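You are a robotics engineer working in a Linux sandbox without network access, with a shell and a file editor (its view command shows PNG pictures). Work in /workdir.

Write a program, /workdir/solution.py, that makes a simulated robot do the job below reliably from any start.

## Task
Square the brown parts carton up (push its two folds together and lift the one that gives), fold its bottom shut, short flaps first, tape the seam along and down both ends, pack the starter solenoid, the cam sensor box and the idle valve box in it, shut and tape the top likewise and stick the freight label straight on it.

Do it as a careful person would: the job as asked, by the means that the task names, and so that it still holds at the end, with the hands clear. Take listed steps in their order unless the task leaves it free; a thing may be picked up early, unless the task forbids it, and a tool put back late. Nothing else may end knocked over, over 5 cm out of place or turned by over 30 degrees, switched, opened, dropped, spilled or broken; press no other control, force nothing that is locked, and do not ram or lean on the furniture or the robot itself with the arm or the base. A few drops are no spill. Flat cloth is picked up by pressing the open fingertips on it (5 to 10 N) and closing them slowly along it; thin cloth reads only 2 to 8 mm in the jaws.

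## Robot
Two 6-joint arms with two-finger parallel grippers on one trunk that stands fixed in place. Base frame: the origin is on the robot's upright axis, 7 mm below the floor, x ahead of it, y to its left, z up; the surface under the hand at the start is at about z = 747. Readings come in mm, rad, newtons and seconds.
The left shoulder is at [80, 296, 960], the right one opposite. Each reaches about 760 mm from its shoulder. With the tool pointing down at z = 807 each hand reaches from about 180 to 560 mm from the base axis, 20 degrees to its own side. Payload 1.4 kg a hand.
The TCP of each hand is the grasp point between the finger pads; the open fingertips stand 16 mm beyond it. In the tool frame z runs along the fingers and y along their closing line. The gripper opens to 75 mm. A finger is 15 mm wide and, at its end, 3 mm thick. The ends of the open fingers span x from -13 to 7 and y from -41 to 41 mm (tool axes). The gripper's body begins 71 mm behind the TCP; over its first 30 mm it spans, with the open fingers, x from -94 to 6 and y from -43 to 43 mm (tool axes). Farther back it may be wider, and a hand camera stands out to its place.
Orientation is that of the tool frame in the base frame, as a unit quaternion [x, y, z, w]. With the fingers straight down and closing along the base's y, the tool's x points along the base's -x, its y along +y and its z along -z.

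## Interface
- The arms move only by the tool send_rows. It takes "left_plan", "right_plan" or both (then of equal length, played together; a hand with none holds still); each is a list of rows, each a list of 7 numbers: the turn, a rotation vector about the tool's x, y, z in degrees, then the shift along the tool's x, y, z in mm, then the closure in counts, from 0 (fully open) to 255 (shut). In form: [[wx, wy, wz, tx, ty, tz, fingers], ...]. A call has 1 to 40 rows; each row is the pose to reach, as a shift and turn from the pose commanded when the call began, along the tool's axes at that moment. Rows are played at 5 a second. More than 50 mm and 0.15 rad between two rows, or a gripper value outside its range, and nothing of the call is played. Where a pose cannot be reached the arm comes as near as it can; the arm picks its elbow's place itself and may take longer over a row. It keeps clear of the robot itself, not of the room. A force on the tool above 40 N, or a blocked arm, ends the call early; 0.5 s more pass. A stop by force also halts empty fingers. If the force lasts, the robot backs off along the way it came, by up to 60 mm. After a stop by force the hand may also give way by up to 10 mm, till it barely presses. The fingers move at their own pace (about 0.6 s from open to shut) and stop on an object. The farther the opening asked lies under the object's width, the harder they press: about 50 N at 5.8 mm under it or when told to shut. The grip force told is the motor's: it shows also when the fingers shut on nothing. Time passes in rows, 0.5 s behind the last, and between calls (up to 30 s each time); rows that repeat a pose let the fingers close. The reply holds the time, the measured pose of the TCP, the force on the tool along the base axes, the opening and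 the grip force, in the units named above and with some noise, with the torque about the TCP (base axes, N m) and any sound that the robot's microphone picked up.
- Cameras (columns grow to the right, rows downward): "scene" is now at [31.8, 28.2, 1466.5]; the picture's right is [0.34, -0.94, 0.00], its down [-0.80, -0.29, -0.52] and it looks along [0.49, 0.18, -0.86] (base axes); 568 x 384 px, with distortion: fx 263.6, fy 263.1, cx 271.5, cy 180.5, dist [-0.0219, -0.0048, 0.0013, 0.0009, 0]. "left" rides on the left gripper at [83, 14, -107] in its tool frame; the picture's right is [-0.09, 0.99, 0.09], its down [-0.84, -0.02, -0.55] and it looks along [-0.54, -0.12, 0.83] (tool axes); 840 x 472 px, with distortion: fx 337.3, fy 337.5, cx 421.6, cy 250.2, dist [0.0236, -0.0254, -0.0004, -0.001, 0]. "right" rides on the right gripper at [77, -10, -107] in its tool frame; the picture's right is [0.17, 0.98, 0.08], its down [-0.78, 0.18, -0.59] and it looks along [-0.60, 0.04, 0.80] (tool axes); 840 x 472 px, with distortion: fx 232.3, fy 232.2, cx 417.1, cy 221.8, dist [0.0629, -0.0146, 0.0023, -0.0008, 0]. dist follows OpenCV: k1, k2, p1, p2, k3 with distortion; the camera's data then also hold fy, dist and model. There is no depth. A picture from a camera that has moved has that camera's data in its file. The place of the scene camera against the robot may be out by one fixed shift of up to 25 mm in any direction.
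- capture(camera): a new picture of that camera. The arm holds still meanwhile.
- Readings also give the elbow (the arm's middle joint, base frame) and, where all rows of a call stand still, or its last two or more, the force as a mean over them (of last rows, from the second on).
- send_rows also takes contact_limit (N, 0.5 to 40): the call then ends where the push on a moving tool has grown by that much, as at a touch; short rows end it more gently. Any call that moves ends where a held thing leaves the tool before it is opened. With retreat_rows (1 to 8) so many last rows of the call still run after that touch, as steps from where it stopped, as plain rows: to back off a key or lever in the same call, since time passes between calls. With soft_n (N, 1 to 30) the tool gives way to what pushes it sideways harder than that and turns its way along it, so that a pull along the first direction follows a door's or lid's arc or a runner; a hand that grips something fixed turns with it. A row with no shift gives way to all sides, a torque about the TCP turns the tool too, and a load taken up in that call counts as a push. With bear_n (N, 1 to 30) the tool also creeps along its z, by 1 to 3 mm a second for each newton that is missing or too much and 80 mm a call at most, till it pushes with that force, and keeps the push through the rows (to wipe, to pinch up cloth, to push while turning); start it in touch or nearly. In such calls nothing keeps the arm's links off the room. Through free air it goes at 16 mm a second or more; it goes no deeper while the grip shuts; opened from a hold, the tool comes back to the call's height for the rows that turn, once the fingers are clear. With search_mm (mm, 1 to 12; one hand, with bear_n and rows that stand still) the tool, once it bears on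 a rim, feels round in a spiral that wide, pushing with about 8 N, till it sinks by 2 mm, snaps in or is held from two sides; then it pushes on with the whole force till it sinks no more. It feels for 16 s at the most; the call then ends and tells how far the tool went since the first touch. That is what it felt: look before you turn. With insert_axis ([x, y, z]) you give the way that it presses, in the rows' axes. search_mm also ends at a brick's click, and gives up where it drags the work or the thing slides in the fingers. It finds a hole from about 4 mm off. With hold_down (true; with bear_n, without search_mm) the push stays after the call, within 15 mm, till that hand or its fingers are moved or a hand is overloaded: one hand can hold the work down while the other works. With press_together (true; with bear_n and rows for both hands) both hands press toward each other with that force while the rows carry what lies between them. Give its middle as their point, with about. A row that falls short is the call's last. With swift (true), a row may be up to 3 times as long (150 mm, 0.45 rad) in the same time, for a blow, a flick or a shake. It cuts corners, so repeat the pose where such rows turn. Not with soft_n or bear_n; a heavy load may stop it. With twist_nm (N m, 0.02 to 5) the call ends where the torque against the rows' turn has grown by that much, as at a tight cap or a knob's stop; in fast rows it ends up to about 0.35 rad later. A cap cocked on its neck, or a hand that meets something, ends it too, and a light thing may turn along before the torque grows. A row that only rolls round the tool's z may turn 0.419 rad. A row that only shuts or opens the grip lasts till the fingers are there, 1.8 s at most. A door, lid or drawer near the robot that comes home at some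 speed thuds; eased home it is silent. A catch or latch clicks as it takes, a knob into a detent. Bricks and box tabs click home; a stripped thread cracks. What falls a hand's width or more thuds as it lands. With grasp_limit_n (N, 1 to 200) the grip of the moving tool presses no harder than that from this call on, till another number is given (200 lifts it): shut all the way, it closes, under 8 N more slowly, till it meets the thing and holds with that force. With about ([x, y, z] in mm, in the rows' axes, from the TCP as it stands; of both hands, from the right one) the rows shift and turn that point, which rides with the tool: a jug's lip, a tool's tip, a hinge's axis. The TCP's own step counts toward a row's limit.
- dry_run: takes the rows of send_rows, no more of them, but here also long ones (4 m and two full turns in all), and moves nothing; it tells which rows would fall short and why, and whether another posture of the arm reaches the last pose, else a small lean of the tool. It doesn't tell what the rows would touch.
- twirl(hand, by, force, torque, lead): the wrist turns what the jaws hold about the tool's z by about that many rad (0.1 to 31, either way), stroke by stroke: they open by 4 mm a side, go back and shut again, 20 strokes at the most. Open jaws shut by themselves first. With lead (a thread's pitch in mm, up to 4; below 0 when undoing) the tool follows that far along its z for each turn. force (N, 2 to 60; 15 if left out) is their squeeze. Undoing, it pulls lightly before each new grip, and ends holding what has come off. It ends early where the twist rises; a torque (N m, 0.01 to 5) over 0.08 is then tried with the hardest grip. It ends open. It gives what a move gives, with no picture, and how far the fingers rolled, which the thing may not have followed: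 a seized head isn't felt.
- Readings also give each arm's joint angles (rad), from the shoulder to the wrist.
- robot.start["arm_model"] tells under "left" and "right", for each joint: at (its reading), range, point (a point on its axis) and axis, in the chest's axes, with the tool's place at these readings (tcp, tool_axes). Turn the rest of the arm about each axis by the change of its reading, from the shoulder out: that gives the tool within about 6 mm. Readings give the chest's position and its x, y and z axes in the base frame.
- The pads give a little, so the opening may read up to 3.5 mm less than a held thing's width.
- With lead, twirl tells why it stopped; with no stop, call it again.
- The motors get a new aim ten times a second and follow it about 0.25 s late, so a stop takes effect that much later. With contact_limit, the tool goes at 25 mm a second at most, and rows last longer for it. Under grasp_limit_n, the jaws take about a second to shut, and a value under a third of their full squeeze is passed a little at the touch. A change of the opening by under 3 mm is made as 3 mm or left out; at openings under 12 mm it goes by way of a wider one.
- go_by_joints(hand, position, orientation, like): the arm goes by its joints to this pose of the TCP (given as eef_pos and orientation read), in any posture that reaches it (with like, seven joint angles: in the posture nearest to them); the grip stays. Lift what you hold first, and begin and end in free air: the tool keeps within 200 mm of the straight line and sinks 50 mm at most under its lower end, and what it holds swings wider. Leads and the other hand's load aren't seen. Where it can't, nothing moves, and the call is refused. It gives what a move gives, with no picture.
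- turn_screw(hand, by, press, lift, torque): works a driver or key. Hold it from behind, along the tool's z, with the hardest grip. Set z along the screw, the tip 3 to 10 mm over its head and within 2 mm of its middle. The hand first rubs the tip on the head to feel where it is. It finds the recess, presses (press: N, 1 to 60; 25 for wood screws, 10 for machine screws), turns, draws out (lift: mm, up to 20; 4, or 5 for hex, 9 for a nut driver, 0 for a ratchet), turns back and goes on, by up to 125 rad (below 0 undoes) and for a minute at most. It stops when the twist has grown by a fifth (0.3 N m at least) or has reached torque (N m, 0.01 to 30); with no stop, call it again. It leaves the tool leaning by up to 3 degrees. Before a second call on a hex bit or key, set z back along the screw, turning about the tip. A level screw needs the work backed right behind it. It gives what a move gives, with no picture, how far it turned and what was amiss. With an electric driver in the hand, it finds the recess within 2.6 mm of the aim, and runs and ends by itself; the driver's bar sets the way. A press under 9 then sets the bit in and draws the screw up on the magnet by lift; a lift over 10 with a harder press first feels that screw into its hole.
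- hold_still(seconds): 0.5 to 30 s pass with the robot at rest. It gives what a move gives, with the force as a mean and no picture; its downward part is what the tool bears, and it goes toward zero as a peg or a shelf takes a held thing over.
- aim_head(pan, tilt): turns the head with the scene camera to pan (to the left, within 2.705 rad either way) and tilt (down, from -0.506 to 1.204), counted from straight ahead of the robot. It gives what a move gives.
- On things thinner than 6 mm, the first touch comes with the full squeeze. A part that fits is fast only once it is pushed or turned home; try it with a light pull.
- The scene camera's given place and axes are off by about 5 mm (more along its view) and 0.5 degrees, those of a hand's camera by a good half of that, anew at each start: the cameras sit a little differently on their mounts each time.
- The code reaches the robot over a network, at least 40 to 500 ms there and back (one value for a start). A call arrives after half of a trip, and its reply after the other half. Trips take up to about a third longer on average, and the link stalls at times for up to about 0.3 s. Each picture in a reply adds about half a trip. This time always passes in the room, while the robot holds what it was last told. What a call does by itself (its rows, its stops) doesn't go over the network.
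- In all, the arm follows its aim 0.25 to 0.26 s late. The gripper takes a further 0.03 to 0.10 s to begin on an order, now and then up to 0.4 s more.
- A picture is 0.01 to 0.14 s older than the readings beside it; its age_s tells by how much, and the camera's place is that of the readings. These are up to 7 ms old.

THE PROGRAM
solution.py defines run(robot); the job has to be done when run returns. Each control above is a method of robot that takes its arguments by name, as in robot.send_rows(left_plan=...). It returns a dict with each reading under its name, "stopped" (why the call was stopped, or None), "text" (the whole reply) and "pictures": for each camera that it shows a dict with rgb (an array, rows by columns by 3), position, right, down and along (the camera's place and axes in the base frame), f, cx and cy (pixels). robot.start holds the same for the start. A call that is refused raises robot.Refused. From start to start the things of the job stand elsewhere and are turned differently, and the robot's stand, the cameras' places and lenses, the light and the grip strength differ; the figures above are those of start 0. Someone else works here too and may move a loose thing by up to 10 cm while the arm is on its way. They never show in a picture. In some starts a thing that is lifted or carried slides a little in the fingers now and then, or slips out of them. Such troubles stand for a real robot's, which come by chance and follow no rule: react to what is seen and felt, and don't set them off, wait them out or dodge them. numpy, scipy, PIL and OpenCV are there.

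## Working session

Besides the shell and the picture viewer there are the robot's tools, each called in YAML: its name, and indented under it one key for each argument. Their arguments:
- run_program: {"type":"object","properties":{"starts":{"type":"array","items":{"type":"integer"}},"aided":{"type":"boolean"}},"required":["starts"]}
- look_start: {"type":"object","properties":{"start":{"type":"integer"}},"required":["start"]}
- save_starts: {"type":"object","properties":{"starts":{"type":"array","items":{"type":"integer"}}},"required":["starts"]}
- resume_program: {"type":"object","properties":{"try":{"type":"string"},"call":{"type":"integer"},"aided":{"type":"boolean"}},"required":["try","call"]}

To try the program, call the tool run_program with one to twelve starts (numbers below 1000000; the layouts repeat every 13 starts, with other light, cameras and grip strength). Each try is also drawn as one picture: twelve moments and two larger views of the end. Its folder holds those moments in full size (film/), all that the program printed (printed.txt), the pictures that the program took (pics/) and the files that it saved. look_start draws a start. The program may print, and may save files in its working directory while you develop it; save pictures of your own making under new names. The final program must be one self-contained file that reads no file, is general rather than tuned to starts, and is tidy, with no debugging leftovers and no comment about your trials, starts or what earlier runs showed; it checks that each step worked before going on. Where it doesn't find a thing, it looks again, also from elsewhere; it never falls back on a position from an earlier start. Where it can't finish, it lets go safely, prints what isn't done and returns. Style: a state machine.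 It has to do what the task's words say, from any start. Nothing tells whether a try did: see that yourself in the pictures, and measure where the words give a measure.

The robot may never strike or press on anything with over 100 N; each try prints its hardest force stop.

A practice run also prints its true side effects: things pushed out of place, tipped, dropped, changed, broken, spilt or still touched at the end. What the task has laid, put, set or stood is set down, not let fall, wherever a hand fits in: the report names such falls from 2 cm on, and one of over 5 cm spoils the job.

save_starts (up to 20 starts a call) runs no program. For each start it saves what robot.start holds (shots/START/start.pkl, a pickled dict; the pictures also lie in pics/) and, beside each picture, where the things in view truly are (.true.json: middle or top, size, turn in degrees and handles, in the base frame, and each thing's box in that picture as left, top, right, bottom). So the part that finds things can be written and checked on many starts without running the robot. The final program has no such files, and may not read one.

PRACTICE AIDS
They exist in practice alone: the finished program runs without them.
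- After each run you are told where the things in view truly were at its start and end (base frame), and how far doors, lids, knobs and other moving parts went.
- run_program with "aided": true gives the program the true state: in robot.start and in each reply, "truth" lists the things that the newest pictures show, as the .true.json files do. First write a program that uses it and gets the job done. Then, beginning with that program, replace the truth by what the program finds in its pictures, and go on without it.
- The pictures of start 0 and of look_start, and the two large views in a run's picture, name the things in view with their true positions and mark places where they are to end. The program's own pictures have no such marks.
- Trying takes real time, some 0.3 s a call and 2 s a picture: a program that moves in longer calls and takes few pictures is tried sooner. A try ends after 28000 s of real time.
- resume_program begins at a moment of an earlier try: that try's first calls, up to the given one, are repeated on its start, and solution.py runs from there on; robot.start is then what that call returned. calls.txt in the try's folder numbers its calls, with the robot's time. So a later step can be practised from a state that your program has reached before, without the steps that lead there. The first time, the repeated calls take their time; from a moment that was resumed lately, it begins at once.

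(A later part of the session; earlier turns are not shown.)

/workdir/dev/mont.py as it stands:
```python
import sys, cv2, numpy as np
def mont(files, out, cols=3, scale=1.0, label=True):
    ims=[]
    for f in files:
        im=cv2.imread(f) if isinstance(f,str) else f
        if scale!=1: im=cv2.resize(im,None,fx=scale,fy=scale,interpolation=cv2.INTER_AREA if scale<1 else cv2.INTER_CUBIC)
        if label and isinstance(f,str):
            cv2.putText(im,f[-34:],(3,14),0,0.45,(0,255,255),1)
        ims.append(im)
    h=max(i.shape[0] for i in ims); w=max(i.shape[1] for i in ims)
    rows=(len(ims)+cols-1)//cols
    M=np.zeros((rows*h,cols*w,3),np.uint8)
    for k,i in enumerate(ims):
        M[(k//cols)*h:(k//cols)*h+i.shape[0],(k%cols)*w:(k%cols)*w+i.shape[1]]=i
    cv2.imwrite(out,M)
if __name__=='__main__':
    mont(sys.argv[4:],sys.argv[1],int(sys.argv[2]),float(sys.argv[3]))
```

```bash
cd /workdir && sed -n 175,339p src/fold.py; cat src/pack.py src/top.py
```

```text
def carry(rig, carton, *goals):
    """Pinches a bottom flap that is not yet folded and sets the carton down at the handiest of the goals."""
    G, room = flap_pinches(carton, BOTTOM, np.flatnonzero(carton.bottom < 15))
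    best = (0,)
    for hand in HANDS:
        first = np.minimum(pinch_room(rig, hand, carton.K, G), 3 * room)
        for goal in goals:
            both = np.minimum(first, pinch_room(rig, hand, goal, G))
            best = max(best, (both.max(), hand, goal, G[np.argmax(both)]), key=lambda b: b[0])
    if not best[0]:
        raise Failed("no flap of the carton is within reach")
    _, hand, goal, G = best
    arm, up = rig.arms[hand], pose((25 if carton.K[2, 2] > 0.5 else 45) * UP)
    pinch(rig, hand, carton.K @ G)
    arm.take(outline_balls(carton.boxes(inv(G)), 5.0), seat=carton.K @ G)
    rig.move(**{hand: up @ carton.K @ G})
    travel(rig, hand, up @ goal @ G, skip=("carton",))
    rig.move(speed=60, rest=2, **{hand: goal @ G})
    arm.take()
    carton.become(rig, carton.at(goal))
    unpinch(rig, hand, 40)


def without_flap(carton, end, side):
    angles = [None if s == side else a for s, a in enumerate(carton.flaps(end))]
    return carton_boxes(carton.K, *((angles, carton.top) if end == BOTTOM else (carton.bottom, angles)))


def rest_angle(fold):
    """The angle to which a flap springs back."""
    return 0.6 * fold - 6


def crease_ways(carton, end, side, angles):
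    """Tool poses that pinch a flap, twist the carton square and fold the flap through those angles; their room."""
    half = (WIDTH / 2 - 44, LENGTH / 2 - 19)[side % 2]
    places = np.array([pose([0, s, FLAP - 12], rot(X, lean) @ frame(-UP, face * X)) for face in (1, -1)
                       for s in np.linspace(-half, half, 7) for lean in range(-90, 91, 10)])
    start = carton.flaps(end)[side]
    stages = [(carton.square, start)] + [(89, max(angle, start)) for angle in angles]
    ways = np.array([hinge(carton.K, side, end, w) @ turn(Y, -a) for w, a in stages])[None] @ places[:, None]
    own = box_gap(moved(ways[:, 1:], hand_balls(14)), without_flap(carton, end, side)).min(1)
    return ways, np.minimum(own, box_gap(moved(ways[:, 0], hand_balls(40)), carton.boxes()))


def bend_plan(rig, carton, end, side):
    """The room, the hand, the angle and the way for breaking a flap's crease."""
    best = (-np.inf,)
    for fold in ((54, 46), (78, 70, 62))[side % 2]:
        ways, own = crease_ways(carton, end, side, np.linspace(0, fold, 4))
        for hand in HANDS:
            spare = np.minimum(leeway(rig, hand, ways, ("carton", "arm"), 14), 3 * own)
            spare = np.minimum(spare, 100 * rig.margin(hand, ways[:, [0, 3]] @ BACK).min(1) + 8)
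            best = max(best, (spare.max(), hand, fold, ways[np.argmax(spare)]), key=lambda b: b[0])
        if best[0] > 12:
            break
    return best


def bend(rig, carton, end, side):
    """Pinches a flap, twists the carton square by it, and breaks its crease."""
    room, hand, fold, way = bend_plan(rig, carton, end, side)
    if room <= 0:
        raise Failed("a flap is out of reach")
    pinch(rig, hand, way[0])
    press = (2.8, 5.0)[side % 2]
    rig.move(speed=90, rest=2, **{hand: [pushing(T, -share * press * UP, carton.K[:3, 3])
                                         for T, share in zip(way[1:], (0.35, 0.75, 0.95, 1))]})
    if apart(rig.tool(hand), way[-1]) > 45:
        rig.move(speed=90, **{hand: list(way[:0:-1])})
        unpinch(rig, hand, 40)
        raise Failed("something keeps a flap from folding")
    rig.move(speed=120, **{hand: [way[3], blend(way[2], way[3], 0.6)]})
    carton.square = max(carton.square, 88.0)
    carton.become(rig, carton.folded(end, side, rest_angle(fold)))
    unpinch(rig, hand, 20)


def steady(rig, carton, hand, other_balls):
    """Holds the empty carton down by an unfolded bottom flap, clear of the other arm's balls. False if there is no room."""
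    G, room = flap_pinches(carton, BOTTOM, np.flatnonzero(carton.bottom < 15))
    room = np.minimum(pinch_room(rig, hand, carton.K, G), np.minimum(3 * room, 25))
    G, room = carton.K @ G[room > 0], room[room > 0]
    room = np.minimum(room, [ball_gap(balls, other_balls) - 20 for balls in swept(rig, hand, G, 40)])
    if room.max(initial=0) < 3:
        return False
    T = G[np.argmax(room - 0.03 * np.linalg.norm((G - carton.K)[:, :2, 3], axis=1))]
    pinch(rig, hand, T)
    rig.move(speed=80, rest=0, **{hand: pushing(T, -6 * UP)})
    return True


def tuck(rig, carton, side, reach=48.0):
    """Pushes a bent short bottom flap down with one open finger; the jaws then over-fold it, so that it stays."""
    H, start = hinge(carton.K, side, BOTTOM, carton.square), carton.bottom[side]
    angles = np.r_[start - 22, np.linspace(start, 135, 7)]
    tips = np.array([apply(turn(Y, -a), [3, 0, reach]) for a in angles])
    tips = np.vstack([tips[0] + 45 * UP, tips])
    R = np.array([rot(X, lean) @ frame(-UP, face * X) for lean in range(-30, 31, 6) for face in (1, -1)])
    tools = np.concatenate([tip_at(s * Y + 39 * X, R, TIP) for s in range(-50, 51, 10)])
    ways = H @ pose(tips)[None] @ tools[:, None]
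    own = box_gap(moved(ways, hand_balls(75)), without_flap(carton, BOTTOM, side)).min(1)
    hand, way = handiest(rig, ways, 75, 3 * own, "a short flap is out of reach")
    steadied = steady(rig, carton, OTHER[hand], swept(rig, hand, way[::2], 75).reshape(-1, 4))
    reach_for_carton(rig, hand, way[0], OPEN)
    rig.move(speed=70, rest=2, **{hand: [pushing(T, -np.interp(a - start, (0, 30), (0, 5)) * UP, apply(H, tip))
                                         for T, a, tip in zip(way[1:], angles, tips[1:])]})
    for width in (55, 38, 24):
        depth = math.sqrt(reach ** 2 - min(width - 7, 34) ** 2)
        T = pose(H[:3, :3] @ (vec(3 - width / 2, 0, -depth) - tips[-1] - 39 * X)) @ way[-1]
        with suppress(Slipped):
            rig.move(speed=60, rest=2, grips={hand: closure(width)}, **{hand: pushing(T, -3 * UP)})
    resisted = (rig.tool(hand) - T)[2, 3] > -2.5
    rig.grip(rows=2, **{hand: closure(62)})
    rig.move(speed=70, grips={hand: OPEN}, **{hand: [way[-1], way[-3], pose(70 * UP) @ way[-3]]})
    if resisted:
        carton.become(rig, carton.folded(BOTTOM, side, rest_angle(157)))
    park(rig, hand)
    if steadied:
        unpinch(rig, OTHER[hand], 40)
    if not resisted:
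        raise Failed("a short flap has not gone in")


def ridge_tools(yaws, point=RIDGE, pitch=47):
    """Tool poses that lay the sloped edge of the shut fingers about level along these headings, a point of it at the origin."""
    return np.array([tip_at(np.zeros(3), rot(UP, yaw) @ rot(X, lean) @ rot(Y, pitch) @ frame(-UP, Y), point)
                     for yaw in yaws for lean in range(-30, 31, 10)])


def press_shut(rig, carton, end, side):
    """Lays the fingers' edge on the edge of a bent long flap and presses it shut, which leaves it half shut."""
    H, start = hinge(carton.K, side, end), carton.flaps(end)[side]
    angles = np.linspace(start, 90, 5)
    edges = np.array([apply(turn(Y, -a), [2, 0, FLAP]) for a in angles])
    edges = np.vstack([edges[0] + 30 * UP, edges, edges[1] + 45 * UP])
    tools = np.concatenate([pose(along * Y) @ ridge_tools([yaw], vec(-5, 0, 16) - vec(16, 0, 17) / cosd(yaw), 34)
                            for along in range(-60, 61, 20) for yaw in range(-48, 49, 12)])
    hand, (above, *way, away) = handiest(rig, H @ pose(edges)[None] @ tools[:, None], 0.0, 22, "a long flap is out of reach",
                                         -0.05 * np.abs(tools[:, 1, 3]) - 12 * np.abs(tools[:, 1, 2]))
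    reach_for_carton(rig, hand, above, SHUT)
    rig.move(speed=70, rest=2, **{hand: [pushing(T, -press * UP, apply(H, edge)) for T, edge, press in zip(way, edges[1:], (1, 4, 6.5, 8, 9))]})
    shut = (rig.tool(hand) - way[-1])[2, 3] < 22
    rig.move(speed=90, **{hand: [way[-1], way[2], away]})
    if not shut:
        raise Failed("a long flap does not shut")
    carton.become(rig, carton.folded(end, side, rest_angle(89)))


def push_down(rig, carton, end, side, fold=114, reach=56, press=4):
    """Pushes a bent short flap down on to the parts with the shut fingertips."""
    H, start = hinge(carton.K, side, end), carton.flaps(end)[side]
    angles, direction = np.r_[start - 24, np.linspace(start, fold, 6)], unit(-UP - 0.3 * H[:3, 0])
    tips = pose([apply(H @ turn(Y, -a), [2, 0, reach]) for a in angles])
    ways = tips[None] @ tip_at(np.zeros(3), attitudes(direction, 40, 10, 20), TIP)[:, None]
    own = np.min([box_gap(moved(ways[:, k], behind_tips()), carton.folded(end, side, max(a, start)).boxes())
                  for k, a in enumerate(angles)], 0)
    ways = np.concatenate([pose(40 * UP) @ ways[:, :1], ways, pose(60 * UP) @ ways[:, 2:3]], 1)
    hand, (above, *way, away) = handiest(rig, ways, 0.0, np.minimum(3 * own + 6, 25), "a flap is out of reach",
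                                         5 * ways[:, 0, :3, 2] @ direction)
    reach_for_carton(rig, hand, above, SHUT)
    rig.move(speed=70, rest=2, **{hand: [pushing(T, -np.interp(a - start, (0, 30), (0, press)) * UP)
                                         for T, a in zip(way, angles)]})
    rig.move(speed=90, **{hand: [way[-1], way[-3], away]})
    carton.become(rig, carton.folded(end, side, rest_angle(fold)))
def pick_room(rig, part, P, G):
    """The room that each grasp leaves at the part's place P, and which way round the part is best taken for it."""
    rooms = [leeway(rig, "left", np.stack([T @ G, pose(85 * UP) @ T @ G], 1), (part.name, "arm", "bench"), 75)
             for T in (P, P @ turn(UP, 180))]
    over_bench = box_gap(moved(P @ G, hand_balls(75)), rig.room["bench"])
    return np.minimum(np.max(rooms, 0), 4 * over_bench + 4), P @ turn(UP, 180 * np.argmax(rooms, 0))


def floor_of(rig, carton):
    """Axes on the floor of the upright carton, x along it toward the robot."""
    return pose([*carton.K[:2, 3], rig.table + 2 * CARD], rot(UP, heading(-np.sign(carton.K[0, 0]) * carton.K[:3, 0])))


def packing_rooms(rig, carton, parts):
    yield 50 * rig.margin("left", floor_of(rig, carton) @ pose([-36, -32, 40], rot(Y, 25) @ frame(-UP, -Y))) - 3
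    yield on_bench(rig, *carton.K[:2, 3]) - 50
    yield footing(rig, carton.boxes()) + 5
    for part in parts:
        yield box_gap(np.r_[part.P[:3, 3], 0][None], [(carton.K, (LENGTH, WIDTH, 400))]) / 8


def way_in(rig, carton, part, packed, takes):
    """A grasp that `takes` allows, the tool's poses from the part's seat up out of the carton, and their least room.

    The first two parts lie side by side at the far end, the last one before them. A beam search finds the way."""
    floor, half, chance = floor_of(rig, carton), part.size / 2, np.random.default_rng(0)
    boxes = carton_boxes(carton.K, (None,) * 4, carton.top) + [box for other in packed for box in other.boxes(floor @ other.P)]
    hand, load = hand_balls(part.size[1] + 8), part.balls() - [0, 0, 0, 3]

    def room(P, G):
        gap = box_gap(np.concatenate([moved(P @ G, hand), moved(P, load)], 1), boxes)
        return 6 + np.minimum(np.minimum(3 * gap, 200 * rig.margin("left", P @ G) - 12), 45)

    low, high = (((-60, 34, 0, -26, 0), (-42, 48, 12, 0, 18)),
                 ((-60, -44, 0, -26, -18), (-42, -24, 26, 4, 4)),
                 ((94 - half[0], -20, -6, 6, -4), (110 - half[0], 20, 14, 32, 16)))[len(packed)]
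    u, v, along, tilt, lean = chance.uniform(low, high, (3000, 5)).T
    G = part.grasp(along, -tilt)
    P = floor @ pose(np.column_stack([u, v, half[2] * cosd(lean) + half[1] * np.abs(sind(lean))]),
                     rot(UP, chance.uniform(-5, 5, len(u))) @ rot(X, lean))
    least = room(P, G)
    keep = np.argsort(-least)[:200]
    ways, G, least = P[keep, None], G[keep], np.minimum(least[keep], takes(G[keep]))
    cost = np.exp(-least / 6)
    for _ in range(14):
        keep = np.repeat(np.argsort(cost)[:25], 40)
        last, step = ways[keep, -1], chance.uniform(-1, 1, (len(keep), 5))
        P = pose(last[:, :3, 3] + step[:, :3] * [7, 5, 0] + 13.5 * UP,
                 rot(X, 4 * step[:, 2]) @ rot(Y, 5 * step[:, 3]) @ rot(UP, 2 * step[:, 4]) @ last[:, :3, :3])
        now, ahead = room(P, G[keep]), room(pose(25 * UP) @ P, G[keep])
        ways, G, least = np.concatenate([ways[keep], P[:, None]], 1), G[keep], np.minimum(least[keep], now)
        cost = cost[keep] + np.exp(-now / 6) + 0.1 * np.exp(-ahead / 12) + 0.003 * (step ** 2).sum(1)
    best = np.argmin(cost)
    return G[best], ways[best] @ G[best], least[best]


def check_held(rig, part):
    if abs(rig.opening("left") + 2 - part.size[1]) > 8:
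        raise Failed(f"the {part.name} is not in the hand as it should be")


def fetch(rig, part, G, held):
    """Takes a last look at a part, grips it with the tool at G and lifts it; it then sits in the hand as `held`."""
    P = pick_room(rig, part, part.P, G[None])[1][0]
    travel(rig, "left", pose(85 * UP) @ P @ G, OPEN, rest=3)
    way_round = inv(part.P) @ P
    part.confirm(rig, "left")
    if apart(part.P @ way_round, P) > 130:
        raise Failed(f"the {part.name} lies otherwise than it seemed to")
    P, part.seen_close = part.P @ way_round, False
    rig.move(speed=80, rest=2, left=[pose(45 * UP) @ P @ G, P @ G])
    rig.grip(rows=7, options={"grasp_limit_n": part.squeeze}, left=SHUT)
    check_held(rig, part)
    part.hold(rig, "left", way_round @ held)
    rig.move(speed=100, left=pose(50 * UP) @ P @ G)
    check_held(rig, part)


def let_go(rig, hand, gap):
    """Lets what the hand holds bear on what is under it, and opens by that much."""
    rig.arms[hand].take()
    rig.move(speed=60, rest=2, **{hand: pushing(rig.aim(hand), -0.5 * UP)})
    rig.grip(rows=3, options={"grasp_limit_n": 200}, **{hand: closure(rig.opening(hand) + gap)})


def restage(rig, part, wanted):
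    """Sets a part down anew, where the grasp `wanted` can take it."""
    tilt, lean = np.reshape(np.meshgrid(range(-50, 51, 10), range(-16, 17, 8)), (2, -1))
    G, held = part.grasp(0, tilt, lean), part.grasp(0, tilt)
    taken = np.minimum(pick_room(rig, part, part.P, G)[0], 28 - np.abs(lean) - 0.1 * np.abs(tilt))

    def at(x, y, yaw):
        return pose([x, y, part.P[2, 3]], rot(UP, yaw))

    def rooms(place):
        yield footing(rig, part.boxes(at(*place)), (part.name,)) - 20
        yield on_bench(rig, *place[:2]) - 40
        yield pick_room(rig, part, at(*place), wanted[None])[0][0] - 8
        yield np.minimum(taken, pick_room(rig, part, at(*place), held)[0]).max()

    places = places_round(vec(400, 210, heading(part.P[:3, 0])), range(-120, 121, 30), range(-120, 181, 30), range(-90, 90, 30))
    place, room = roomiest(places, rooms, min(18, taken.max()))
    if room <= 0:
        raise Failed(f"the {part.name} is out of reach")
    laid, P = pick_room(rig, part, at(*place), held)
    k = np.argmax(np.minimum(taken, laid))
    way_round = inv(part.P) @ pick_room(rig, part, part.P, G)[1][k]
    fetch(rig, part, G[k], held[k])
    travel(rig, "left", pose(40 * UP) @ P[k] @ held[k], rest=0)
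    rig.move(speed=70, left=P[k] @ held[k])
    part.lay(rig, P[k] @ way_round)
    let_go(rig, "left", 30)
    rig.move(left=pose(60 * UP) @ P[k] @ held[k])


def put_in(rig, carton, part, G, way):
    """Takes a part down the way to its seat in the carton; from then on its pose counts from the carton's floor."""
    try:
        fetch(rig, part, G, G)
        travel(rig, "left", way[-1])
        rig.move(speed=70, rest=2, left=list(way[-2::-1]))
        if (rig.tool("left") - way[0])[2, 3] > 24:
            rig.move(speed=90, left=list(way[2:]))
            raise Failed(f"the {part.name} does not go down into the carton")
    except Failed:
        over_carton = (np.abs((inv(carton.K) @ rig.tool("left"))[:2, 3]) < [LENGTH / 2, WIDTH / 2]).all()
        if rig.opening("left") > 15 or not over_carton:
            raise
    P = rig.tool("left") @ inv(G)
    part.P = inv(floor_of(rig, carton)) @ pose([*P[:2, 3], rig.table + 2 * CARD + part.size[2] / 2], rot(UP, heading(P[:3, 0])))
    del rig.things[part.name]
    let_go(rig, "left", 11)
    rig.move(speed=90, left=[*way[1:][way[1:, 2, 3] > rig.aim("left")[2, 3]], way[-1]])
def sliding(K, goal, weight):
    """The force and the moment that it takes to slide a carton of that weight from K toward the goal."""
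    twist = np.r_[(goal - K)[:2, 3], 75 * math.radians(wrap(heading(goal[:3, 0]) - heading(K[:3, 0])))]
    twist *= 0.25 * weight / max(np.linalg.norm(twist), 8)
    return vec(*twist[:2], 0), 0.075 * twist[2] * UP


def tow(rig, carton, goal):
    """Slides the carton by the long flaps that stand highest, as far toward the goal as one grip allows."""
    end, weight = (BOTTOM, 3.0) if carton.K[2, 2] > 0 else (TOP, 10.0)
    angles = carton.flaps(end)
    G, room = flap_pinches(carton, end, [side for side in LONG_SIDES if angles[side] < angles[1::2].min() + 15])
    best = (0,)
    for share in (1, 0.7, 0.45, 0.25):
        Ks = np.array([blend(carton.K, goal, s) for s in np.linspace(0, share, 5)])
        ways = np.concatenate([(Ks[0] @ G @ BACK)[:, None], Ks[None] @ G[:, None], (Ks[-1] @ G @ BACK)[:, None]], 1)
        for hand in HANDS:
            spare = np.minimum(np.minimum(leeway(rig, hand, ways, ("carton", "arm"), 40), 3 * room), 25)
            spare *= share * (1 - np.abs(G[:, 0, 3]) / 250)
            best = max(best, (spare.max(), hand, G[np.argmax(spare)], Ks), key=lambda b: b[0])
    if not best[0]:
        raise Failed("no long flap of the carton is within reach")
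    _, hand, G, Ks = best
    pinch(rig, hand, carton.K @ G)
    force, moment = sliding(carton.K, Ks[-1], weight)
    keys = [pushing(K @ G, force, K[:3, 3]) for K in Ks]
    rig.move(speed=80, rest=2, **{hand: [(T, load + np.r_[0, 0, 0, moment]) for T, load in keys]})
    rig.move(speed=80, **{hand: rig.tool(hand)})
    carton.become(rig, carton.at(Ks[-1]))
    unpinch(rig, hand, 40)


def latch_plan(rig, carton, side, holder):
    """How one hand lays its fingers' ridge on both short top flaps while the other folds a long flap over them."""
    H, folder = hinge(carton.K, side, TOP), OTHER[holder]
    holds = np.concatenate([H @ pose([-across, 0, -12]) @ ridge_tools([way + yaw for way in (90, -90) for yaw in range(-24, 25, 12)])
                            for across in (92, 104, 116)])
    holds = np.stack([pose(lift * UP) @ holds for lift in (90, 45, 0)], 1)
    flaps = carton_boxes(carton.K, (None,) * 4, [None if s in SHORT_SIDES else 35 * (s == side) for s in range(4)])
    held = np.minimum(leeway(rig, holder, holds, ("carton", "arm"), 0), 3 * box_gap(swept(rig, holder, holds, 0), flaps).min(1) + 6)
    ways, own = crease_ways(Carton(carton.K, 90, carton.bottom, (100, 0, 100, 0)), TOP, side, (0, 18, 35, 50, 64))
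    folded = np.minimum(leeway(rig, folder, ways, ("carton", "arm"), 14), 3 * own)
    a, b = np.argsort(-held)[:15], np.argsort(-folded)[:40]
    holding, folding = swept(rig, holder, holds[a], 0).reshape(len(a), 1, -1, 4), swept(rig, folder, ways[b, 3], 3)
    room = np.minimum(np.minimum(held[a, None], folded[b]), ball_gap(holding, folding[None]) - 15)
    i, j = np.unravel_index(room.argmax(), room.shape)
    return room.max(), side, holder, holds[a[i]], ways[b[j]]


def best_latch(rig, carton):
    return max((latch_plan(rig, carton, side, holder) for side in LONG_SIDES if carton.top[side] < 15 for holder in HANDS),
               key=lambda plan: plan[0])


def latching_rooms(rig, carton):
    yield footing(rig, carton.boxes())
    yield on_bench(rig, *carton.K[:2, 3]) - 60
    for side in SHORT_SIDES:
        if carton.top[side] < 15:
            yield bend_plan(rig, carton, TOP, side)[0]
    yield best_latch(rig, carton)[0]


def latch(rig, carton):
    """Catches both short top flaps under a long one."""
    room, side, holder, holds, way = best_latch(rig, carton)
    if room <= 0:
        raise Failed("the hands have no room to hold the top flaps")
    folder = OTHER[holder]
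    pinch(rig, folder, way[0])
    travel(rig, holder, holds[0], SHUT, rest=0)
    rig.move(speed=70, rest=2, **{holder: [holds[1], pushing(holds[2], -4 * UP, apply(holds[2], RIDGE))]})
    keys = [pushing(T, -press * UP, carton.K[:3, 3]) for T, press in zip(way[1:], (0, 1, 2, 3, 3))]
    rig.move(speed=80, rest=2, **{folder: keys[:3]})
    carton.top[::2] = 86
    rig.move(speed=90, **{holder: list(holds[::-1])})
    park(rig, holder)
    rig.move(speed=80, rest=2, **{folder: keys[3:]})
    rig.move(speed=120, **{folder: [way[4], way[3]]})
    carton.become(rig, carton.folded(TOP, side, rest_angle(64)))
    unpinch(rig, folder, 20)
```

```bash
cd /workdir && for s in 53 59 60; do echo "--- $s"; awk '/^== .* pack /{p=1} p' runs/085_start$s/log.txt | cut -c1-170 | head -42; done
```

```text
--- 53
== 255 pack 0 665 s cpu 59
255 put_in [1 0 0]
257  confirm starter solenoid [396 139 172] [396 139 172] 1.07 0.45 T[403 139 761 -6 0]
267  seen 0 [379 -108 -8] d [-1 -2 0] 90 [0 0 0 0] [73] |  |[382 -23 790] y-8 t90
== 267 pack 0 702 s cpu 60
267 restage [4 0 0]
267  place restage [370 180 -114] 19
269  confirm cam sensor box [402 308 -114] [402 308 -114] 1.01 0.98 T[401 310 757 66 0]
!! 270 a move ended early, stopped in row 7 (left hand): the force on the tool passed its limit at 48 N (the readings @ check_arrival<fetch<restage<pack
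== 270 pack 1 713 s cpu 63
276  seen 0 [379 -108 -8] d [0 0 0] 90 [0 0 0 0] [72] |  |[382 -23 790] y-8 t90
276 seek_all_over
277  locate cam sensor box [402 308 66] 1.0 0.83 T[401 310 757 66 0]
277 restage [4 0 0]
277  place restage [370 180 66] 19
279  confirm cam sensor box [402 308 66] [402 308 66] 1.01 0.98 T[401 310 757 66 0]
!! 280 a move ended early, stopped in row 7 (left hand): the force on the tool passed its limit at 51 N (the readings @ check_arrival<fetch<restage<pack
== 280 pack 2 736 s cpu 67
286  seen 0 [379 -108 -8] d [0 0 0] 90 [0 0 0 0] [71] |  |[382 -23 790] y-8 t90
286 seek_all_over
287  locate cam sensor box [402 308 66] 0.99 0.83 T[401 310 757 66 0]
287 restage [4 0 0]
287  place restage [370 180 66] 19
289  confirm cam sensor box [402 308 66] [402 308 66] 1.01 0.98 T[401 310 757 66 0]
!! 290 a move ended early, stopped in row 7 (left hand): the force on the tool passed its limit at 50 N (the readings @ check_arrival<fetch<restage<pack
END 290 pack 758 s cpu 70
--- 59
== 286 pack 0 753 s cpu 79
286 put_in [7 0 0]
288  confirm starter solenoid [421 291 120] [432 294 123] 0.98 0.62 T[422 299 772 122 0]
!! 291 a move ended early, stopped in row 4 (left hand): the held thing left the tool @ check_arrival<fetch<put_in<pack
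== 291 pack 1 768 s cpu 80
298  locate starter solenoid [421 271 144] 0.95 0.77 T[421 277 772 134 0]
298  seen 0 [354 -54 -12] d [0 0 0] 90 [0 0 0 0] [75] |  |[362 23 800] y-12 t90
298 seek_all_over
299  locate starter solenoid [421 271 139] 0.95 0.78 T[421 277 772 134 0]
299 put_in [7 0 0]
!! 301 the starter solenoid is no longer where it was @ confirm<fetch<put_in<pack
301  confirm starter solenoid [421 271 139] [421 271 139] 0.95 0.52 T[421 277 772 134 0]
== 301 pack 2 785 s cpu 82
305  seen 0 [353 -54 -12] d [0 0 0] 90 [0 0 0 0] [68] |  |[362 23 800] y-12 t90
305 seek_all_over
306  locate starter solenoid [421 271 140] 0.95 0.77 T[421 277 772 134 0]
306 put_in [7 0 0]
!! 308 the starter solenoid is no longer where it was @ confirm<fetch<put_in<pack
308  confirm starter solenoid [421 271 140] [421 271 140] 0.95 0.35 T[421 277 772 134 0]
END 308 pack 798 s cpu 84
--- 60
== 252 pack 0 589 s cpu 44
252 put_in [1 0 0]
254  confirm starter solenoid [340 283 -116] [341 286 157] 0.84 0.66 T[320 281 756 68 0]
!! 254 the starter solenoid lies otherwise than it seemed to @ fetch<put_in<pack<step
== 254 pack 1 593 s cpu 46
258  seen 0 [400 -114 -9] d [0 0 0] 90 [0 0 0 0] [64] |  |[392 -27 785] y-8 t90
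258 put_in [4 0 0]
260  confirm starter solenoid [341 286 157] [337 277 71] 1.04 0.66 T[320 281 756 68 0]
!! 260 the starter solenoid lies otherwise than it seemed to @ fetch<put_in<pack<step
== 260 pack 2 603 s cpu 47
264  seen 0 [399 -114 -9] d [-1 0 0] 90 [0 0 0 0] [63] |  |[392 -27 785] y-8 t90
264 put_in [1 0 0]
266  confirm starter solenoid [337 277 71] [337 277 71] 1.04 0.43 T[320 281 756 68 0]
276  seen 0 [399 -114 -9] d [0 -1 0] 90 [0 0 0 0] [63] |  |[391 -28 785] y-8 t90
== 276 pack 0 642 s cpu 49
276 put_in [7 0 0]
278  confirm cam sensor box [326 145 -135] [325 144 -134] 0.98 0.93 T[309 148 752 46 0]
288  seen 0 [401 -115 -9] d [2 0 0] 90 [0 0 0 0] [62] |  |[392 -28 785] y-8 t90
== 288 pack 0 675 s cpu 51
288 put_in [10 0 0]
290  confirm idle valve box [431 134 112] [427 134 110] 0.99 0.96 T[412 137 757 110 0]
300  seen 0 [401 -115 -9] d [0 0 0] 90 [0 0 0 0] [63] |  |[392 -28 785] y-8 t90
== 300 pack 0 711 s cpu 55
== 300 fold_top_short 0 711 s cpu 55
300  place settle [465 -125 -75] 17
300 tow [465 -125 -75]
310  seen 0 [476 -121 -73] d [11 4 2] 90 [0 0 0 0] [81] |  |[543 -90 785] y-72 t90
310 bend -1 0
320  seen 0 [471 -83 -71] d [-5 37 2] 90 [0 0 0 0] [88 84] |  |[538 -50 785] y-73 t90
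320 push_down -1 0
326  seen 1 [458 -37 -70] d [-13 46 2] 90 [0 0 0 0] [29 83] | W=88  |[523 -1 785] y-71 t90
!! 326 the carton looks as it did before @ fold_top_short<step<run<<module>
== 326 fold_top_short 1 781 s cpu 69
327  seen 0 [459 -37 -70] d [1 0 -1] 90 [0 0 0 0] [79 77] | W=88  |[523 -1 785] y-71 t90
327 bend -1 0
337  seen 1 [450 -2 -70] d [-9 35 1] 90 [0 0 0 0] [31 79] | W=88  |[514 34 785] y-71 t90
!! 337 the carton looks as it did before @ fold_top_short<step<run<<module>
== 337 fold_top_short 2 804 s cpu 71
338  seen 1 [450 -2 -69] d [0 0 0] 90 [0 0 0 0] [78 85] | W=88  |[514 34 785] y-71 t90
338  place settle [465 -125 -75] 17
338 tow [465 -125 -75]
348  seen 0 [459 -121 -73] d [-6 4 2] 90 [0 0 0 0] [84] |  |[527 -92 785] y-75 t90
```

```bash
cd /workdir && cat src/find.py
```

```text
BROWN, RED, BLUE, YELLOW, BRASS = (0.2, 0.3), (0.5, 0.03), (-0.22, -0.27), (0.17, 0.65), (0.08, 0.25)
ROLLER, ROLLER_RADIUS = vec(149, -51, 0), 12.5
LABEL, FEEDER, OVERHANG = vec(114, 76, 0.4), vec(118, 120, 75), 24.0


class Thing:
    """Something on the bench: its pose P, `level` above the bench, and its scale against the nominal size.

    Each kind tells its colour, its solids of that colour, the marks that find it and the boxes that it fills."""
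    area, yaws, least, stretch, overhang = (190, 760, -300, 520), range(0, 360, 10), 0.8, 1e-3, 400
    hand, middle = "left", np.zeros(3)

    def __init__(self, name, colour, level):
        self.name, self.colour, self.level = name, colour, level
        self.P, self.scale, self.plainness, self.seen_close = None, 1.0, 1.0, False

    def paint(self, shades):
        return likeness(shades, self.colour)

    def shape(self, P, scale):
        return [apply(P, scale * solid) for solid in self.solids]

    def map_in(self, rig, view):
        shades = against_bench(view, rig.table, *self.P[:2, 3], 170)
        return view, np.where(hidden_by_arms(rig, view), np.nan, self.paint(shades)).astype(np.float32)

    def presence(self, view, likely):
        """How much of the thing's place shows its colour; NaN if the place is hidden."""
        inside = likely[silhouette(view, self.shape(self.P, self.scale)) > 0]
        return np.nanmean(inside) if np.isfinite(inside).sum() > 0.3 * len(inside) else np.nan

    def locate(self, rig, view, shades, hidden):
        """Looks for the thing all over the bench, but not at the hidden pixels. False if it is not there."""
        own = np.where(hidden | off_bench(rig, view, self.overhang), 0, self.paint(shades)).astype(np.float32)
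        dark, bare = (np.where(hidden, blank, image).astype(np.float32)
                      for image, blank in ((darkness(shades), 0), (bareness(shades), 0.6)))
        score, (x, y, yaw) = search(view, rig.table, self.area, self.yaws, self.marks(own, dark, bare))
        if score < self.least:
            return False
        self.P = pose([x, y, rig.table + self.scale * self.level], rot(UP, yaw))
        own[hidden] = np.nan
        self.fit(rig, [(view, own)], 0.3, (5, 3, 2))
        self.plainness = self.presence(view, own)
        self.lay(rig, self.P)
        return True

    def lay(self, rig, P):
        self.P, rig.things[self.name], rig.room[self.name] = P, self, self.boxes(P)

    def hold(self, rig, hand, G):
        """Notes that a hand has taken the thing off the bench, with the tool at G in the thing's axes."""
        rig.room.pop(self.name, None)
        rig.arms[hand].take(moved(inv(G), self.balls()), self.weight, apply(inv(G), self.middle), self.P @ G)

    def confirm(self, rig, camera):
        """Takes a last look before the thing is gripped, and corrects its pose by that."""
        found = self.map_in(rig, rig.look(camera))
        self.seen_close = self.fit(rig, [found], 0.55, (5, 3, 2) if camera == "scene" else (16, 9, 5, 2.5))
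        self.lay(rig, self.P)
        if self.presence(*found) < 0.6 * self.plainness:
            self.seen_close = False
            raise Failed(f"the {self.name} is no longer where it was")

    def fit(self, rig, maps, least, reaches):
        """Sets the thing where the maps show its outline, if at least that share of the outline fits."""
        def placed(x):
            scale = 1 + x[3]
            return pose([*(self.P[:2, 3] + x[:2]), rig.table + scale * self.level], rot(UP, x[2]) @ self.P[:3, :3]), scale

        fits = [fit_outline(maps, lambda x: self.shape(*placed(x)), vec(0, 0, yaw, 0), (10, 10, 12, self.stretch), reaches)
                for yaw in self.turns]
        x, share = max(fits, key=lambda fit: fit[1], default=(None, 0))
        if share >= least:
            self.P, self.scale = placed(x)
        return share >= least


class Part(Thing):
    """A thing to pack, with the squeeze that it takes, about what it weighs and how deep it is gripped."""
    stretch, turns, overhang = 0.04, (0, -25, 25, 55, 90, -55), 60

    def __init__(self, name, colour, size, squeeze, weight, bite):
        super().__init__(name, colour, size[2] / 2)
        self.nominal, self.squeeze, self.weight, self.bite = vec(*size), squeeze, weight, bite
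        self.solids = box_edges([(np.eye(4), self.nominal)])

    @property
    def size(self):
        return self.scale * self.nominal

    def marks(self, own, dark, bare):
        length, width, height = self.nominal
        around = rim(0, 0, height / 2, length + 50, width + 50)
        return [(own, 1, patch(0, 0, height / 2, length - 10, width - 10)), (own, -0.5, around), (bare, 0.5, around)]

    def boxes(self, P):
        return [(P, self.size)]

    def balls(self):
        return outline_balls(self.boxes(np.eye(4)), 0.0)

    def grasp(self, along, tilt, lean=0.0):
        place = np.multiply.outer(along, X) + (self.size[2] / 2 - self.bite) * UP
        return pose(place, rot(X, lean) @ rot(Y, tilt) @ frame(-UP, -Y))


class Solenoid(Part):
    """A brass can with a black cap."""
    turns, least, overhang = (0, -18, 18, -36, 36, -54, 54), 1.2, -5

    def __init__(self):
        super().__init__("starter solenoid", BRASS, (98, 46, 46), 30, 4.5, 18)
        self.solids = [drum_edges(turn(Y, 90), 22, 50)]

    def marks(self, own, dark, bare):
        around = rim(0, 0, 23, 130, 84)
        return [(own, 1, patch(0, 0, 23, 40, 36, 10)), (dark, 0.4, patch(33, 0, 23, 0, 30, 8)),
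                (dark, 0.15, patch(-32, 0, 23, 0, 44, 11)), (own, -0.3, around), (bare, 0.6, around)]


class Gun(Thing):
    """The tape gun on its side, x pointing from its handle to its roller."""
    area, yaws, turns, least = (130, 730, -680, -260), range(-120, 121, 5), (0,), 0.6
    hand, weight, middle = "right", 4.4, vec(22, -5, -3)

    @staticmethod
    def balls():
        return np.array([[x, -16, 0, 17] for x in range(-135, -20, 22)]
                        + [[43.5 + 30 * cosd(a), 10.5 + 30 * sind(a), 0, 28] for a in range(0, 360, 45)]
                        + [[-141, -16, 0, 20], [105, -30, 0, 22], [*ROLLER, ROLLER_RADIUS]], float)

    def __init__(self):
        super().__init__("gun", RED, 29.0)
        self.solids = [drum_edges(pose([43.5, 10.5, 26]), 36.7, 0.1), *box_edges([(pose([-81, -16, 0]), (133, 22, 28))])]

    def marks(self, own, dark, bare):
        return [(own, 0.8, patch(43.5, 10.5, 55, 50, 50, 12)), (own, -0.4, rim(43.5, 10.5, 55, 88, 88)),
                (own, 0.6, patch(-75, -16, 37, 110, 0, 10)), (own, -0.3, rim(-95, -16, 33, 140, 70))]

    def boxes(self, P):
        return [(P @ pose([-82, -16, 0]), (134, 24, 40)), (P @ pose([43.5, 10.5, -2]), (109, 109, 54)),
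                (P @ pose([125, -35, -2]), (74, 58, 54))]


class Feeder(Thing):
    """The dark feeder; P is the middle of the white label on it, x pointing away from the label's free end."""
    area, yaws, turns, least = (350, 860, -200, 520), range(-70, 71, 5), (0,), 0.3

    def __init__(self):
        super().__init__("feeder", None, FEEDER[2] + 1)
        self.solids = box_edges([(np.eye(4), LABEL)])

    def paint(self, shades):
        return np.clip(1.4 * shades[..., 2] + 0.2, 0, 1)

    def marks(self, own, dark, bare):
        margin = np.vstack([patch(30, 50, 75, 90, 0), patch(30, -50, 75, 90, 0), patch(71, 0, 75, 0, 70)])
        return [(own * bare, 1, patch(0, 0, 76, 104, 64)), (own, -1, margin)]

    def boxes(self, P):
        return [(P @ pose([OVERHANG + (FEEDER[0] - LABEL[0]) / 2, 0, -1 - FEEDER[2] / 2]), FEEDER)]


class Leaflet(Thing):
    """The leaning board, known by its rows of brown drawings; P is the middle of its front foot."""
    area, yaws, turns, least = (450, 900, -600, 120), range(-51, 40, 3), (), 0.25

    def __init__(self):
        super().__init__("leaflet", None, 0.0)
        self.solids = box_edges(self.boxes(np.eye(4)))

    def paint(self, shades):
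        return np.clip(shades @ vec(0.7, 0.7, -0.7), 0, 1.5).astype(np.float32)

    def marks(self, own, dark, bare):
        marks = []
        for z, drawings, gaps in ((52, (-125, -68, 85, 125), (-165, -28, 45, 168)), (136, (-45, 52, 150), (-143, 2, 104, 192)),
                                  (211, (-143, -45, 52, 150), (-93, 3, 102))):
            marks += [(own, sign / 3, np.array([[0.36 * z, y, z] for y in ys])) for sign, ys in ((1, drawings), (-1, gaps))]
        return marks + [(own, 0.2, patch(4, 0, 10, 0, 380, 40)), (own, -0.2, patch(-10, 0, 0, 0, 380, 40))]

    def boxes(self, P):
        return [(P @ turn(Y, 20) @ pose([20, 0, 141]), (40, 420, 282))]


def new_parts():
    """The parts, in the order in which they are packed."""
    return [Solenoid(), Part("cam sensor box", BLUE, (100, 45, 40), 12, 1.2, 11),
            Part("idle valve box", YELLOW, (75, 55, 50), 12, 1.5, 9)]


def on_bench(rig, x, y):
    """How far a point lies inside the bench's outline."""
    return cv2.pointPolygonTest(rig.outline, (float(x), float(y)), True)


def off_bench(rig, view, margin):
    corners = rig.outline[:, 0]
    corners = corners + margin * np.sign(corners - corners.mean(0))
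    rim_points = np.concatenate([np.linspace(a, b, 12) for a, b in zip(corners, np.roll(corners, 1, 0))])
    return silhouette(view, [np.column_stack([rim_points, np.full(len(rim_points), rig.table)])]) == 0


def covered(rig, view, names):
    """The pixels behind the things of those names."""
    return silhouette(view, [apply(T, CORNERS * np.add(size, 6)) for name in names for T, size in rig.room.get(name, ())]) > 0


def survey(rig):
    """A picture of the whole bench, its tones, and the pixels that the arms hide."""
    view = rig.look()
    return view, against_bench(view, rig.table, 500, -100, 300), hidden_by_arms(rig, view)


def seek(rig, thing, view, shades, arms):
    others = [name for name in (*rig.things, "carton") if name != thing.name]
    return thing.locate(rig, view, shades, arms | covered(rig, view, others))


def seek_all_over(rig, thing):
    """Looks for a thing with the head, and then from above with the hands' cameras."""
    if seek(rig, thing, *survey(rig)):
        return True
    hand = thing.hand
    for q in SURVEY[::2]:
        travel(rig, hand, q - vec(0, 0.2, 0, 0, 0, 0), rest=3)
        view = rig.look(hand)
        found = seek(rig, thing, view, against_bench(view, rig.table, 450, 250 * SIDE[hand], 250), hidden_by_arms(rig, view))
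        if found:
            break
    park(rig)
    return found


def card_map(rig, view, shades, arms):
    return view, np.where(arms | covered(rig, view, rig.things), np.nan, likeness(shades, BROWN)).astype(np.float32)


def fit_carton(found, carton):
    """The carton as the map shows it, and the share of its outline that fits."""
    flaps = np.r_[carton.bottom, carton.top]
    skew = 0 if carton.square < 5 or carton.bottom.min() > 80 else 8 if carton.bottom.max() < 15 else 3
    spread = np.r_[25, 25, 8, skew, 5 * ((flaps > 15) & (flaps < 80))]
    free = spread > 0

    def changed(x):
        d = np.zeros(12)
        d[free] = x
        rise = WIDTH / 2 * abs(carton.K[2, 1]) * (sind(carton.square + d[3]) - sind(carton.square))
        return Carton(pose(rise * UP) @ carton.shifted(*d[:3]), carton.square + d[3], carton.bottom + d[4:8], carton.top + d[8:])

    x, share = fit_outline([found], lambda x: box_edges(changed(x).boxes()), np.zeros(free.sum()), spread[free])
    return changed(x), share


def search_carton(rig, found, carton, reach, swing):
    """The carton shifted and turned to where most of it is card-coloured."""
    (x, y, z), (view, likely) = carton.K[:3, 3], found
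    boxes = carton.boxes(pose([0, 0, z - rig.table], carton.K[:3, :3]))
    points = outline_balls([(T, 0.9 * np.array(size)) for T, size in boxes])[::2, :3]
    points[:, 2] = 12 * np.round(points[:, 2] / 12)
    marks = [(np.nan_to_num(likely, nan=0.3), np.mean(points[:, 2] == level), points[points[:, 2] == level])
             for level in np.unique(points[:, 2])]
    _, place = search(view, rig.table, (x - reach, x + reach, y - reach, y + reach), range(-swing, swing + 1, 4), marks)
    return carton.at(carton.shifted(*(place - [x, y, 0])))


def find_flat_carton(rig, view, shades, arms):
    """The flat carton, searched for on the bench before the robot, its bottom flaps toward the robot."""
    found = card_map(rig, view, shades, arms)
    carton = search_carton(rig, found, opened(rig, (450, -80, -90), 2), 240, 60)
    for _ in range(2):
        carton, share = fit_carton(found, carton)
    if share < 0.5:
        raise Failed("the flat carton is nowhere to be seen")
    carton.become(rig, carton)
    rig.card_seen = found[1]
    return carton


def relook(rig, carton, *others):
    """Parks the arms and brings the carton and the things up to date. Of other shapes that the carton may have,
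    the one that fits best is taken; gives its number, 0 for the expected one."""
    park(rig)
    view, shades, arms = sight = survey(rig)
    found = card_map(rig, *sight)
    fits = [fit_carton(found, shape) for shape in (carton, *others)]
    if max(share for _, share in fits) < 0.7:
        wide = [fit_carton(found, search_carton(rig, found, shape, 200, 48)) for shape in (carton, *others)]
        fits = [max(pair, key=lambda fit: fit[1]) for pair in zip(fits, wide)]
    fits = [fit_carton(found, shape) for shape, _ in fits]
    best = int(np.argmax([share + 0.05 * (k == 0) for k, (_, share) in enumerate(fits)]))
    if fits[best][1] < 0.5:
        raise Failed("the carton does not look as it should")
    carton.become(rig, fits[best][0])
    rig.card_seen = found[1]
    for thing in list(rig.things.values()):
        likely = np.where(arms | covered(rig, view, ["carton"]), np.nan, thing.paint(shades))
        if thing.turns and thing.presence(view, likely) < 0.75 * thing.plainness:
            seek(rig, thing, *sight)
    return best


def reach_for_carton(rig, hand, T, grip):
    """Takes a hand to a pose by the carton, and makes sure that the carton has stayed where it was meanwhile."""
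    travel(rig, hand, T, grip, rest=0)
    view, likely = card_map(rig, *survey(rig))
    near = cv2.dilate(covered(rig, view, ["carton"]).astype(np.uint8), np.ones((41, 41))) > 0
    fresh = (likely > 0.75) & (rig.card_seen < 0.25) & near & ~covered(rig, view, ["carton"])
    if cv2.erode(fresh.astype(np.uint8), np.ones((3, 3))).sum() > 40:
        raise Failed("the carton is no longer where it was")
```

```bash
cd /workdir && grep -E "^  (268|269|270|271|272) " runs/085_start53/moves.txt | cut -c1-160; echo; grep -E "^  (28[7-9]|29[0-3]) " runs/085_start59/moves.txt | cut -c1-160; echo; awk '$1>=310 && $1<=337' runs/085_start60/moves.txt | grep -v -E "park|travel" | cut -c1-150; ls runs/085_start53/pics | grep -E "left" | grep png | tail -5; ls runs/085_start59/pics | grep left | grep png | tail -3;  ls runs/085_start60/pics | grep left | grep png | tail -5; cat dev/crop.py
```

```text
  268 travel<fetch l[401 309 854] d[-1 0 -1] r[0 0 1] F[1 0 0] o74.7
  270 fetch<restage l[400 310 823] d[0 0 0] r[0 0 0] F[-2 -1 3] o74.7
  271 withdraw<step l[400 310 823] d[0 0 0] r[0 0 0] F[-3 -2 2] o74.7
  272 back_off<withdraw l[391 305 907] d[1 2 -9] r[0 0 0] F[0 1 0] o74.7

  287 travel<fetch l[417 300 864] d[0 3 2] r[0 0 0] F[0 0 1] o74.8
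  289 fetch<put_in l[428 300 780] d[0 0 2] r[0 0 0] F[-2 0 0] o74.8
  290 fetch<put_in l[428 301 779] d[1 0 1] r[0 0 0] F[1 0 0] o40.3
  291 fetch<put_in l[439 299 841] d[13 -2 12] r[-1 -3 0] F[0 -1 0] o20.5
  292 withdraw<step l[446 299 795] d[18 -2 17] r[-1 -4 0] F[0 1 1] o0.0
  293 withdraw<step l[451 302 796] d[24 1 18] r[0 -5 0] F[1 1 1] o19.8

310  seen 0 [476 -121 -73] d [11 4 2] 90 [0 0 0 0] [81] |  |[543 -90 785] y-72 t90
310 bend -1 0
  313 pinch<bend r[487 -237 905] d[0 0 3] r[0 0 0] F[-1 0 0] o40.0
  314 pinch<bend r[488 -240 905] d[1 -3 3] r[-1 0 1] F[0 -1 2] o2.7
  315 bend<fold_top_short r[478 -194 906] d[7 -9 32] r[0 -2 -1] F[-3 -7 14] o22.7
  316 bend<fold_top_short r[480 -201 914] d[2 7 22] r[2 -2 0] F[-1 1 9] o9.5
  317 unpinch<bend r[478 -204 899] d[0 3 6] r[0 0 0] F[0 1 1] o20.5
  318 unpinch<bend r[457 -194 927] d[0 -1 -3] r[0 0 0] F[0 -1 0] o20.5
320  seen 0 [471 -83 -71] d [-5 37 2] 90 [0 0 0 0] [88 84] |  |[538 -50 785] y-73 t90
320 push_down -1 0
  323 push_down<fold_top_short r[496 -164 846] d[9 -12 21] r[0 -2 -1] F[-2 -7 13] o0.0
  324 push_down<fold_top_short r[498 -182 953] d[1 1 -5] r[0 0 0] F[0 0 0] o0.0
326  seen 1 [458 -37 -70] d [-13 46 2] 90 [0 0 0 0] [29 83] | W=88  |[523 -1 785] y-71 t90
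327  seen 0 [459 -37 -70] d [1 0 -1] 90 [0 0 0 0] [79 77] | W=88  |[523 -1 785] y-71 t90
327 bend -1 0
  330 pinch<bend r[476 -156 904] d[1 -2 2] r[0 0 0] F[1 1 1] o40.0
  331 pinch<bend r[476 -156 903] d[1 -3 1] r[0 0 1] F[0 -1 -1] o2.7
  332 bend<fold_top_short r[463 -112 905] d[7 -9 32] r[2 -1 -1] F[0 -8 14] o23.2
  333 bend<fold_top_short r[466 -117 913] d[2 6 20] r[2 -2 0] F[-3 -1 9] o10.0
  334 unpinch<bend r[465 -121 897] d[1 3 5] r[1 -1 0] F[0 1 1] o20.0
  335 unpinch<bend r[442 -111 926] d[0 -1 -3] r[0 0 0] F[-1 -1 -2] o20.0
337  seen 1 [450 -2 -70] d [-9 35 1] 90 [0 0 0 0] [31 79] | W=88  |[514 34 785] y-71 t90
028_left.png
286_left.png
299_left.png
309_left.png
319_left.png
318_left.png
331_left.png
338_left.png
284_left.png
290_left.png
296_left.png
308_left.png
320_left.png
import sys,cv2,glob
sys.path.insert(0,'/workdir/dev')
from mont import mont
# crop.py run start x0 y0 x1 y1 scale cols n...
r,s,x0,y0,x1,y1=map(int,sys.argv[1:7]); sc=float(sys.argv[7]); cols=int(sys.argv[8])
D=sorted(glob.glob(f'/workdir/runs/{r:03d}_start{s}'))[0]
ns=sorted(int(f[-7:-4]) for f in glob.glob(f'{D}/v_*.pkl')); pics=sorted(glob.glob(f'{D}/pics/*.png'))
ims=[]
for n in map(int,sys.argv[9:]):
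    im=cv2.imread(pics[ns.index(n)-len(ns)])[y0:y1,x0:x1]; im=cv2.resize(im,None,fx=sc,fy=sc,interpolation=cv2.INTER_CUBIC); cv2.putText(im,str(n),(3,14),0,0.5,(0,255,255),1); ims.append(im)
mont(ims,'/tmp/m.jpg',cols)
```

```bash
cd /workdir && python3 dev/crop.py 85 53 150 60 700 472 0.8 3 257 269 && cp /tmp/m.jpg /tmp/a.jpg && python3 dev/crop.py 85 59 150 60 700 472 0.8 3 288 301 && cp /tmp/m.jpg /tmp/b.jpg && python3 dev/crop.py 85 60 150 60 700 472 0.8 3 254 260 && cp /tmp/m.jpg /tmp/c.jpg && python3 -c "
import cv2,numpy as np
ims=[cv2.imread(f'/tmp/{k}.jpg')[:, :880] for k in 'abc']; cv2.imwrite('/tmp/m.jpg',np.vstack(ims))"
```

```text
(no output)
```

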